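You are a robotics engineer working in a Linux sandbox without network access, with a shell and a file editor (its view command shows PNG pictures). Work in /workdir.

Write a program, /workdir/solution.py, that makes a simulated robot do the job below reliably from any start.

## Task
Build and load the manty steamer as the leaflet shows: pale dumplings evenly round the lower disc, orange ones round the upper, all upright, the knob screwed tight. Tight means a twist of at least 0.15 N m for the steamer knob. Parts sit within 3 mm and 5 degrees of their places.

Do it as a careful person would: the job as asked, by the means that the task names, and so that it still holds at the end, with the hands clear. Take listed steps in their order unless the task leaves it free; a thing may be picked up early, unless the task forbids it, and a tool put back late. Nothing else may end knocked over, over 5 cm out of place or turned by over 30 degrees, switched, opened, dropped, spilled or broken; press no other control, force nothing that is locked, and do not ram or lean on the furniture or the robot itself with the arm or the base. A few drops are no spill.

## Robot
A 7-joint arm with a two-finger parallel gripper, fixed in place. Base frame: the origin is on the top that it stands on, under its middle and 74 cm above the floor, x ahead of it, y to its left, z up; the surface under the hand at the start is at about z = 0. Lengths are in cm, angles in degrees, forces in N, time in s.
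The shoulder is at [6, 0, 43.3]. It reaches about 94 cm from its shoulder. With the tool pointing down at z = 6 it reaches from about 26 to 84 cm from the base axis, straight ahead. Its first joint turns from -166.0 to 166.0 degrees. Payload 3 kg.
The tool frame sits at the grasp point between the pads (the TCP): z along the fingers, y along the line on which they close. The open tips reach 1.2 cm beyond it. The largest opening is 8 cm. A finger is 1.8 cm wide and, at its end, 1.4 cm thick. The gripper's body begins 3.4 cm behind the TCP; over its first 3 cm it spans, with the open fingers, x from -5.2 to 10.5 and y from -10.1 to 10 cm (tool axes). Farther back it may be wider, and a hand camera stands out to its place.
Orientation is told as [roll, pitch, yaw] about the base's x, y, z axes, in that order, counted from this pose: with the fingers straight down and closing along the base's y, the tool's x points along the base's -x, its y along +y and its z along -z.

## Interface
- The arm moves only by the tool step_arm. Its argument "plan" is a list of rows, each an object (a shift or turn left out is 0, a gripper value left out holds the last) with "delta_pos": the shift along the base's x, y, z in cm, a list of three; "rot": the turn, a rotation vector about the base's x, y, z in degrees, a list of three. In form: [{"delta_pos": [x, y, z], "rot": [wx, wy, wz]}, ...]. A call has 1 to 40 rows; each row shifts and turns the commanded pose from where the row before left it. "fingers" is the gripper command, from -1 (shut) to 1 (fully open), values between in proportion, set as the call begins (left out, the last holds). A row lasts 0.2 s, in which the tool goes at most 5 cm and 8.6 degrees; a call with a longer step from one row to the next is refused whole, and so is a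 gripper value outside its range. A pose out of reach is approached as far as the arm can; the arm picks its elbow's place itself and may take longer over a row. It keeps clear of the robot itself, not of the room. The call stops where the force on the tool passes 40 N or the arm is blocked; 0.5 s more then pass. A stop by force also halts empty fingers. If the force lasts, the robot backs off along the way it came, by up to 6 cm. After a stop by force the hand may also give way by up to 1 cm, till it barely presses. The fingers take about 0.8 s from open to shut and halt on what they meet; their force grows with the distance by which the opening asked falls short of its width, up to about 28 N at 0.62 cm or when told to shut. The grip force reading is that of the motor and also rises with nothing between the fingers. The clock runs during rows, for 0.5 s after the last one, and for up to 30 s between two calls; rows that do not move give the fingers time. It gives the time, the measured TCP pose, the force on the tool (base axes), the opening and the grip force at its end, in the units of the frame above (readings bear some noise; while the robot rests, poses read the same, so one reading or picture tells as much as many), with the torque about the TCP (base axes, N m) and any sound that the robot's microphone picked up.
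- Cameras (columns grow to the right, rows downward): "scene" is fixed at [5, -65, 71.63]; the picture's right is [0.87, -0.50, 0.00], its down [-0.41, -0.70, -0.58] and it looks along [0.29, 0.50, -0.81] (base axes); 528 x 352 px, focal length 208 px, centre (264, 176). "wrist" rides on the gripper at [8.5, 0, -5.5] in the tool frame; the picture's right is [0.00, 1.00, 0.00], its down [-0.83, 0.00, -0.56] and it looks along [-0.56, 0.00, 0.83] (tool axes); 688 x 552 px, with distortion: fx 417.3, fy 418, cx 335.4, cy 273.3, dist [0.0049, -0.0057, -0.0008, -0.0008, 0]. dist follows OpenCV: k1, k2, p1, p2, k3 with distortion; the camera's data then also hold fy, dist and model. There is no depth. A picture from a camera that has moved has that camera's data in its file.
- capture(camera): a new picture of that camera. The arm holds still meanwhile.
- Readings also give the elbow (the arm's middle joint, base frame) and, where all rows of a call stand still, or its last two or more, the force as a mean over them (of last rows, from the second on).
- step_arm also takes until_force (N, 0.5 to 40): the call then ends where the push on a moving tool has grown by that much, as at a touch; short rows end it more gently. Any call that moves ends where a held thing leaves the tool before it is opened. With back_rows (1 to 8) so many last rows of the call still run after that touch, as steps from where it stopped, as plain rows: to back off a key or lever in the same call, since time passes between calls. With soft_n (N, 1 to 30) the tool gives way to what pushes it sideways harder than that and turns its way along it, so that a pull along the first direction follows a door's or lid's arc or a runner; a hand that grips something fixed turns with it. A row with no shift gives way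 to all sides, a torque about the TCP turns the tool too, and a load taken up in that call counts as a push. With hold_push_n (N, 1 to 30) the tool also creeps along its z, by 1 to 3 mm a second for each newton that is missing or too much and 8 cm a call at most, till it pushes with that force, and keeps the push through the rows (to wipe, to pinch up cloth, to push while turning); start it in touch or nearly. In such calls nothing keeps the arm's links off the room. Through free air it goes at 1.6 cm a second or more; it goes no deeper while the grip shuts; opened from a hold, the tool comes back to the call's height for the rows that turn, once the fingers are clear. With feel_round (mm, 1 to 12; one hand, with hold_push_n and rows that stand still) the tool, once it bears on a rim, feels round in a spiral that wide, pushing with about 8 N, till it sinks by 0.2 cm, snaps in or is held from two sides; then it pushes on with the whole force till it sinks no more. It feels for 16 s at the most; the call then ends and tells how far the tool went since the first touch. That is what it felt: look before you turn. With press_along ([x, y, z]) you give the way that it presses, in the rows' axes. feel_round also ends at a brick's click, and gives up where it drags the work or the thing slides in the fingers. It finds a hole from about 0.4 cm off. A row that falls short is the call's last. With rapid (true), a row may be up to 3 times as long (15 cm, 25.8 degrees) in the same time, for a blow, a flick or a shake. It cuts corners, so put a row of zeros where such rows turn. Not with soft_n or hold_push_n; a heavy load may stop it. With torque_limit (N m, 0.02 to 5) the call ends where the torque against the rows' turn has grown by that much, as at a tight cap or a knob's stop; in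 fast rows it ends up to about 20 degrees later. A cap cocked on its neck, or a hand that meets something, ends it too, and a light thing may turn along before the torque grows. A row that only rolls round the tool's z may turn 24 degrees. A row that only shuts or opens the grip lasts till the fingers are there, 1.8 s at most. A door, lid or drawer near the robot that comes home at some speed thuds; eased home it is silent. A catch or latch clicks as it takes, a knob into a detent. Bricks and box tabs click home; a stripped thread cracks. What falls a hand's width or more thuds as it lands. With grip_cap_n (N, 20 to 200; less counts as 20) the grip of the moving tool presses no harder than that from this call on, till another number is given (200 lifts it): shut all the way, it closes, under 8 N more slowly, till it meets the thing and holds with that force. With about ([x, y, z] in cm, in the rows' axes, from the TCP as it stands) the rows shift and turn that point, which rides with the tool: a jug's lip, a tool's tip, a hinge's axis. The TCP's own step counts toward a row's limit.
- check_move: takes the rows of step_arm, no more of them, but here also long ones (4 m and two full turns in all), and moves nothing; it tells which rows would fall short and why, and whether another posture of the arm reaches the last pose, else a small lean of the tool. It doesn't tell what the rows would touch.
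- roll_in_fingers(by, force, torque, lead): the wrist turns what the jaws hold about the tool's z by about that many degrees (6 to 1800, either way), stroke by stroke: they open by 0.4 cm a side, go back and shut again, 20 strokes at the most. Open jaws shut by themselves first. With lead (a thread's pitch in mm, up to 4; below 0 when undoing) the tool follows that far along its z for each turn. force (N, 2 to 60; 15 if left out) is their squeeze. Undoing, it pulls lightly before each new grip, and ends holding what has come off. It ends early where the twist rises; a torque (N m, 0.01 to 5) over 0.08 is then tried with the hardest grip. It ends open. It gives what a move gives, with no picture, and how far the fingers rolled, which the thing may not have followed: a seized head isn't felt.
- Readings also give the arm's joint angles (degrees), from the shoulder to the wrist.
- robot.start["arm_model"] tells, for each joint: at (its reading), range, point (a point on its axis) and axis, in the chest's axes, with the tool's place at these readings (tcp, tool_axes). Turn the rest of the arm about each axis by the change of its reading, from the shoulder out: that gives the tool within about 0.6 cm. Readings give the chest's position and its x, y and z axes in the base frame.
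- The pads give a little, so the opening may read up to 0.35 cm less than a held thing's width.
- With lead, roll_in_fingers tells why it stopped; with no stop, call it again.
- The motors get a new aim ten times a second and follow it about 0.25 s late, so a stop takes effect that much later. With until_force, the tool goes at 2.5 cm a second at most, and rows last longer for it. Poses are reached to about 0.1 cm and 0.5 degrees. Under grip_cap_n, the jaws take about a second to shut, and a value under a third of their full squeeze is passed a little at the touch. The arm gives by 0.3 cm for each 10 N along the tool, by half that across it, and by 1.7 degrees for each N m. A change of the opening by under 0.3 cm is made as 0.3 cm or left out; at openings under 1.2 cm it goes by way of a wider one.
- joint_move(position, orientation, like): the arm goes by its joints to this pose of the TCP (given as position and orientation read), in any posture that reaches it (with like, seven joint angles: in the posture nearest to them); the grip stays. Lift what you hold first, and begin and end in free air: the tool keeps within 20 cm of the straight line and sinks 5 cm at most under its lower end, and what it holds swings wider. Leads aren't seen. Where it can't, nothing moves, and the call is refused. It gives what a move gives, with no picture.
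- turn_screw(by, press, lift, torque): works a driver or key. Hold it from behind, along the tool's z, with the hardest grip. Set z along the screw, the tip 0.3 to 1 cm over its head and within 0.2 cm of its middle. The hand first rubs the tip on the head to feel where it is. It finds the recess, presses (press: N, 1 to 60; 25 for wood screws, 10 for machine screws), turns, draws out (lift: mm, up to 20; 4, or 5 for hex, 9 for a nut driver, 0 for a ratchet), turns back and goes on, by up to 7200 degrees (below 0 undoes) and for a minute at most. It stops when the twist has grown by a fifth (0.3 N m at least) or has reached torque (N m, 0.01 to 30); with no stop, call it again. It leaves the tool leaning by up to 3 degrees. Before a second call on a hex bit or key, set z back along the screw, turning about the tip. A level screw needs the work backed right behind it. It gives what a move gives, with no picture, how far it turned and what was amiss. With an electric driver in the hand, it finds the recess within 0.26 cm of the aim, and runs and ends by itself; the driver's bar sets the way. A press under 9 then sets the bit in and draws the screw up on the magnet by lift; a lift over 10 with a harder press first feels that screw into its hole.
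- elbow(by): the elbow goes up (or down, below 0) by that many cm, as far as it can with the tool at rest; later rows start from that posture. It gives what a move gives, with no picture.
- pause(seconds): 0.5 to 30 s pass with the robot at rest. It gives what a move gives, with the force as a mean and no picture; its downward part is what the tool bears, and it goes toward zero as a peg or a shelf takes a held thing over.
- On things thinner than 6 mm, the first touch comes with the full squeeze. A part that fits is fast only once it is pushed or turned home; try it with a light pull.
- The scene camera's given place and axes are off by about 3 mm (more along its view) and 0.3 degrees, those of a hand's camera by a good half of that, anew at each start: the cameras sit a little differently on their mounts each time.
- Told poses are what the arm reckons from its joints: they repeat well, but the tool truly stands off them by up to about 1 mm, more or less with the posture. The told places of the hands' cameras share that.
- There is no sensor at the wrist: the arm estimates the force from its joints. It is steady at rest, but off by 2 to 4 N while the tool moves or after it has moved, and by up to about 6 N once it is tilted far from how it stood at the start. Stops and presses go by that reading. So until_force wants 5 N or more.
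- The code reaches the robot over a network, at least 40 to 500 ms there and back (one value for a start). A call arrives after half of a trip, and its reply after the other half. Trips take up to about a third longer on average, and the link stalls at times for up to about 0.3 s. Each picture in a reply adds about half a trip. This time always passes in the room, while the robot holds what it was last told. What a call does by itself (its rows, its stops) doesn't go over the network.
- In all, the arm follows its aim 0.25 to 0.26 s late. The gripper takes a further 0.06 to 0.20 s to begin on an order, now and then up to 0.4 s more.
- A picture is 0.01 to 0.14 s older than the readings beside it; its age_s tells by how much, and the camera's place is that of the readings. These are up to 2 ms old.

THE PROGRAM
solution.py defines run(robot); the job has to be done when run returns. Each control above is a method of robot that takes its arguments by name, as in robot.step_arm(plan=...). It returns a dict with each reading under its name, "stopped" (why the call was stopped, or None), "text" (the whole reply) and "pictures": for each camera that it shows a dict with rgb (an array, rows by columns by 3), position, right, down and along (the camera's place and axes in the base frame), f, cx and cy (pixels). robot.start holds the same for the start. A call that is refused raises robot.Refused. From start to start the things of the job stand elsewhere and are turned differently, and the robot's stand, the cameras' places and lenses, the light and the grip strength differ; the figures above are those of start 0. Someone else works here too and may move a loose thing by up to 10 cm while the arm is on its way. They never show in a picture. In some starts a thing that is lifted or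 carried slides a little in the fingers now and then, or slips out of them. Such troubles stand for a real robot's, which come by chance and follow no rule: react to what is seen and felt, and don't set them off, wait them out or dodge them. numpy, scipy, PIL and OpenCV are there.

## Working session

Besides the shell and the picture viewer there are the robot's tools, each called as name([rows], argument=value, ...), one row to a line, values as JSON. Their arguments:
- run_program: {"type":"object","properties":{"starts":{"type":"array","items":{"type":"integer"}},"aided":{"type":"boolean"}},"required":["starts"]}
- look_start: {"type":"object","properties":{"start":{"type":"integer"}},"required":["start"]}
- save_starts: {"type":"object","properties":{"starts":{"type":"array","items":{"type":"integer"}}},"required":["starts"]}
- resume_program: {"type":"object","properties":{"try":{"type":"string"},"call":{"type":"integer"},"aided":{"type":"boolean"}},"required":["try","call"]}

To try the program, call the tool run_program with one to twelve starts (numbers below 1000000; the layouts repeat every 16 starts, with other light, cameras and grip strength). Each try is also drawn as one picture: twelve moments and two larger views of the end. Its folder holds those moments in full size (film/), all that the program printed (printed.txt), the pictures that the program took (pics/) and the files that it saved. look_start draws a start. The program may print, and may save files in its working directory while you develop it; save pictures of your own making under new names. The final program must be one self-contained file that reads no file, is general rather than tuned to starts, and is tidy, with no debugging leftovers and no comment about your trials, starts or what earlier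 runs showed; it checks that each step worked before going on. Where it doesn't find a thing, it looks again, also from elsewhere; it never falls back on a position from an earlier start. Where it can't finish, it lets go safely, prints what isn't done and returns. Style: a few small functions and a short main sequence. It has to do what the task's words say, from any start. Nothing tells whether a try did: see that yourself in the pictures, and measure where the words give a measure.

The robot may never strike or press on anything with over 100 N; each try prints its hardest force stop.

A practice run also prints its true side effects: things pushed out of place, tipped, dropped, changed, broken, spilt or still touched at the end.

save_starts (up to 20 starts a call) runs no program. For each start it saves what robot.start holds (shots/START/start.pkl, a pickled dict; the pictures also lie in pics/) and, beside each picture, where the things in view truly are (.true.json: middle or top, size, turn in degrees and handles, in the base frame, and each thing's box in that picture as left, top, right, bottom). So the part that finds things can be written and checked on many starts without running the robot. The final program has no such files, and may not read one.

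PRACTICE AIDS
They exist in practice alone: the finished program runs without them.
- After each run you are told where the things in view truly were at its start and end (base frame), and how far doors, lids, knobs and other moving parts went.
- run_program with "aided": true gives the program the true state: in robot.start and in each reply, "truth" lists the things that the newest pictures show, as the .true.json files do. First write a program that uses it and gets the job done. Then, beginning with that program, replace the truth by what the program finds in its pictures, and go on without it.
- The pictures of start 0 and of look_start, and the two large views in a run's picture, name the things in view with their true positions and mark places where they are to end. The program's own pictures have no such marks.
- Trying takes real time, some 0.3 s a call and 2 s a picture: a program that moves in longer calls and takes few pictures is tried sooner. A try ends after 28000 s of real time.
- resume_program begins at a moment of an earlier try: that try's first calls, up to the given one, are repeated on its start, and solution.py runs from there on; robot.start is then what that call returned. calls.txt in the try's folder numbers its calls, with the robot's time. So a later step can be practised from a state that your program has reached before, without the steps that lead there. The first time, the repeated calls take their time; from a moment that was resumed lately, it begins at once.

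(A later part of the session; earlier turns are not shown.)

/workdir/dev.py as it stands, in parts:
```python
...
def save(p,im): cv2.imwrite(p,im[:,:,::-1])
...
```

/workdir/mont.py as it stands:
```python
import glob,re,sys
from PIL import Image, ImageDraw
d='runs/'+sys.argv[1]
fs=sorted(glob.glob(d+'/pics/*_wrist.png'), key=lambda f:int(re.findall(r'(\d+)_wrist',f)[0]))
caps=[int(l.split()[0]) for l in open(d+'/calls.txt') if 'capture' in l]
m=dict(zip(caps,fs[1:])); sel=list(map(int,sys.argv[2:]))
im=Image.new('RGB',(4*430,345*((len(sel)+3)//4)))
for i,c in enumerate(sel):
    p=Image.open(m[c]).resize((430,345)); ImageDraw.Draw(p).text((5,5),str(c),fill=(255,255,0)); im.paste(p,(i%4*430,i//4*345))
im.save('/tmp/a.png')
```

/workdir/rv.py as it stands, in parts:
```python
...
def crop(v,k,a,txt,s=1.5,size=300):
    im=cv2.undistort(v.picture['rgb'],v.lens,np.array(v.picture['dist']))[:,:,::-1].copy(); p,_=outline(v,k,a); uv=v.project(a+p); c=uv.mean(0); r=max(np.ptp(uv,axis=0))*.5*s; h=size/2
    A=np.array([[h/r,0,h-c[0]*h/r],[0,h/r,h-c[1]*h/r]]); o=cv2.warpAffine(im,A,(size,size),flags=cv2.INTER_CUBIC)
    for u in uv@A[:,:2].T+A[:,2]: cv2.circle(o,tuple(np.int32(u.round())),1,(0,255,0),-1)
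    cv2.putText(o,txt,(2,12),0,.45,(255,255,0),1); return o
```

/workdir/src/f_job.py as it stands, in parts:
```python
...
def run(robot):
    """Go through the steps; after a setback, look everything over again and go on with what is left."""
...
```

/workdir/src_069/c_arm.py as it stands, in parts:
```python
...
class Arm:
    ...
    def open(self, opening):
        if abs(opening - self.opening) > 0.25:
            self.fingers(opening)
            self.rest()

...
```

```bash
cd /workdir && python mont.py 069_start2237 227 246 263 280 894 930 957 1007 && cp /tmp/a.png /tmp/b.png && python - <<'EOF'
import subprocess
from PIL import Image
ims=[]
for a in (['069_start2124','473','534'],['069_start2690','1012','1067'],['069_start2803','480','562'],['069_start2803','89','124']):
    subprocess.run(['python','mont.py',*a]); ims.append(Image.open('/tmp/a.png').crop((0,0,860,345)).copy())
im=Image.new('RGB',(1720,1380)); im.paste(Image.open('/tmp/b.png'),(0,0))
for i,p in enumerate(ims): im.paste(p,(i%2*860,690+i//2*345))
im.resize((1376,1104)).save('/tmp/a.png')
EOF
```

```text
(no output)
```

View /tmp/a.png

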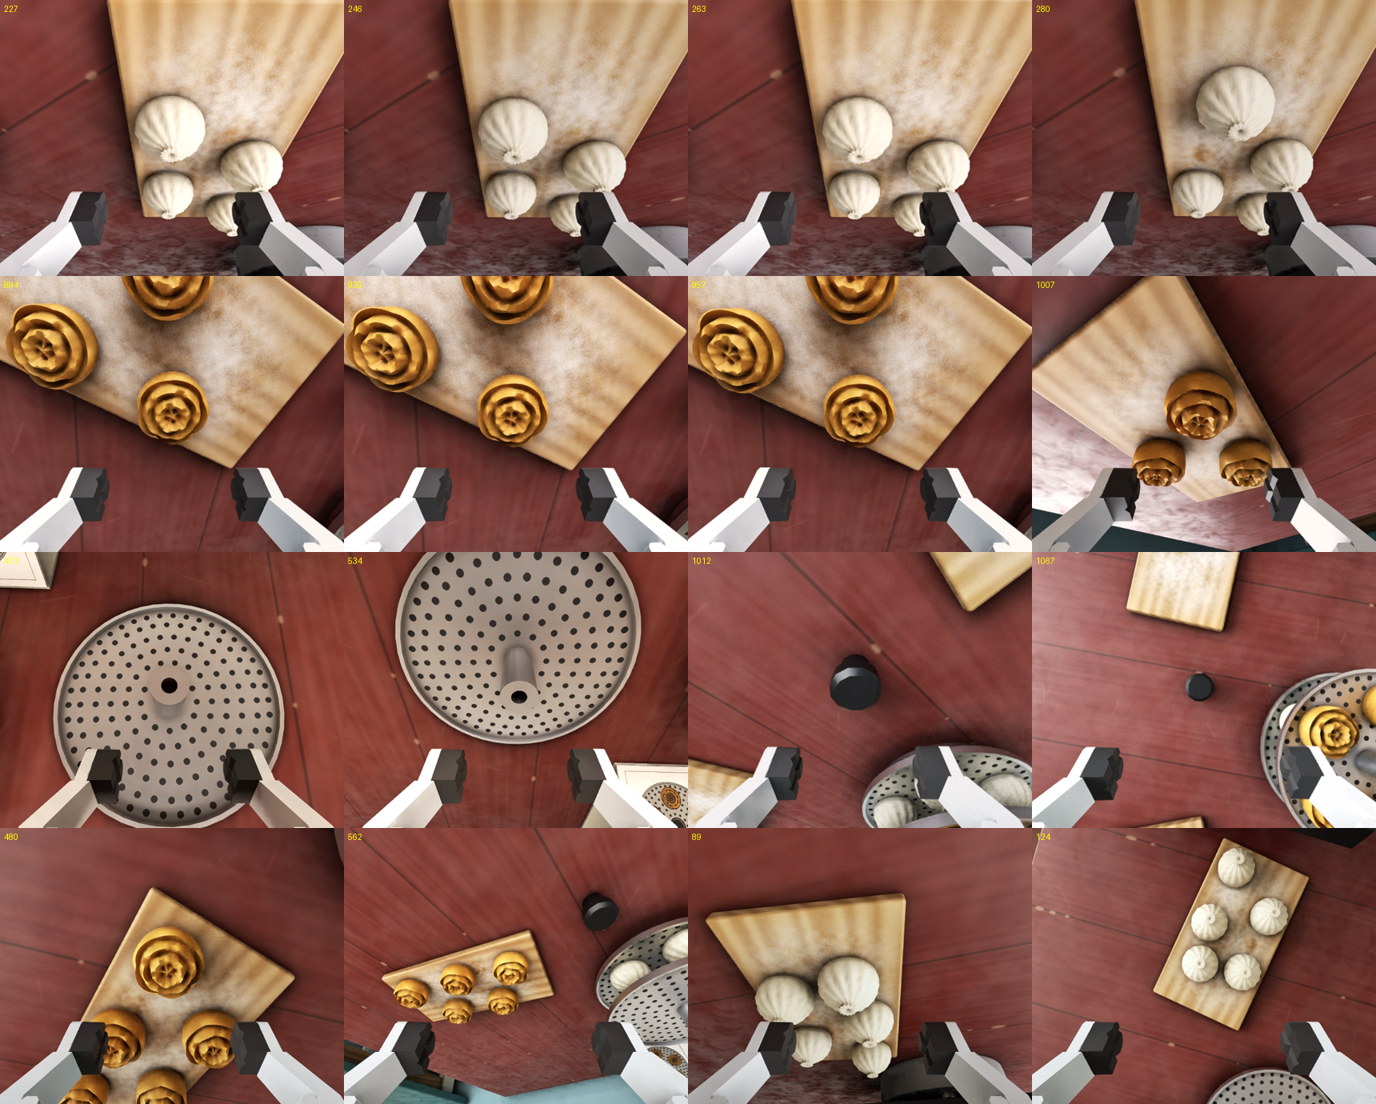

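```bash
cd /workdir && cmp solution.py final_b.py && echo same && python3 -m py_compile solution.py && echo compiles && wc -l solution.py
```

```text
same
compiles
1283 solution.py
```

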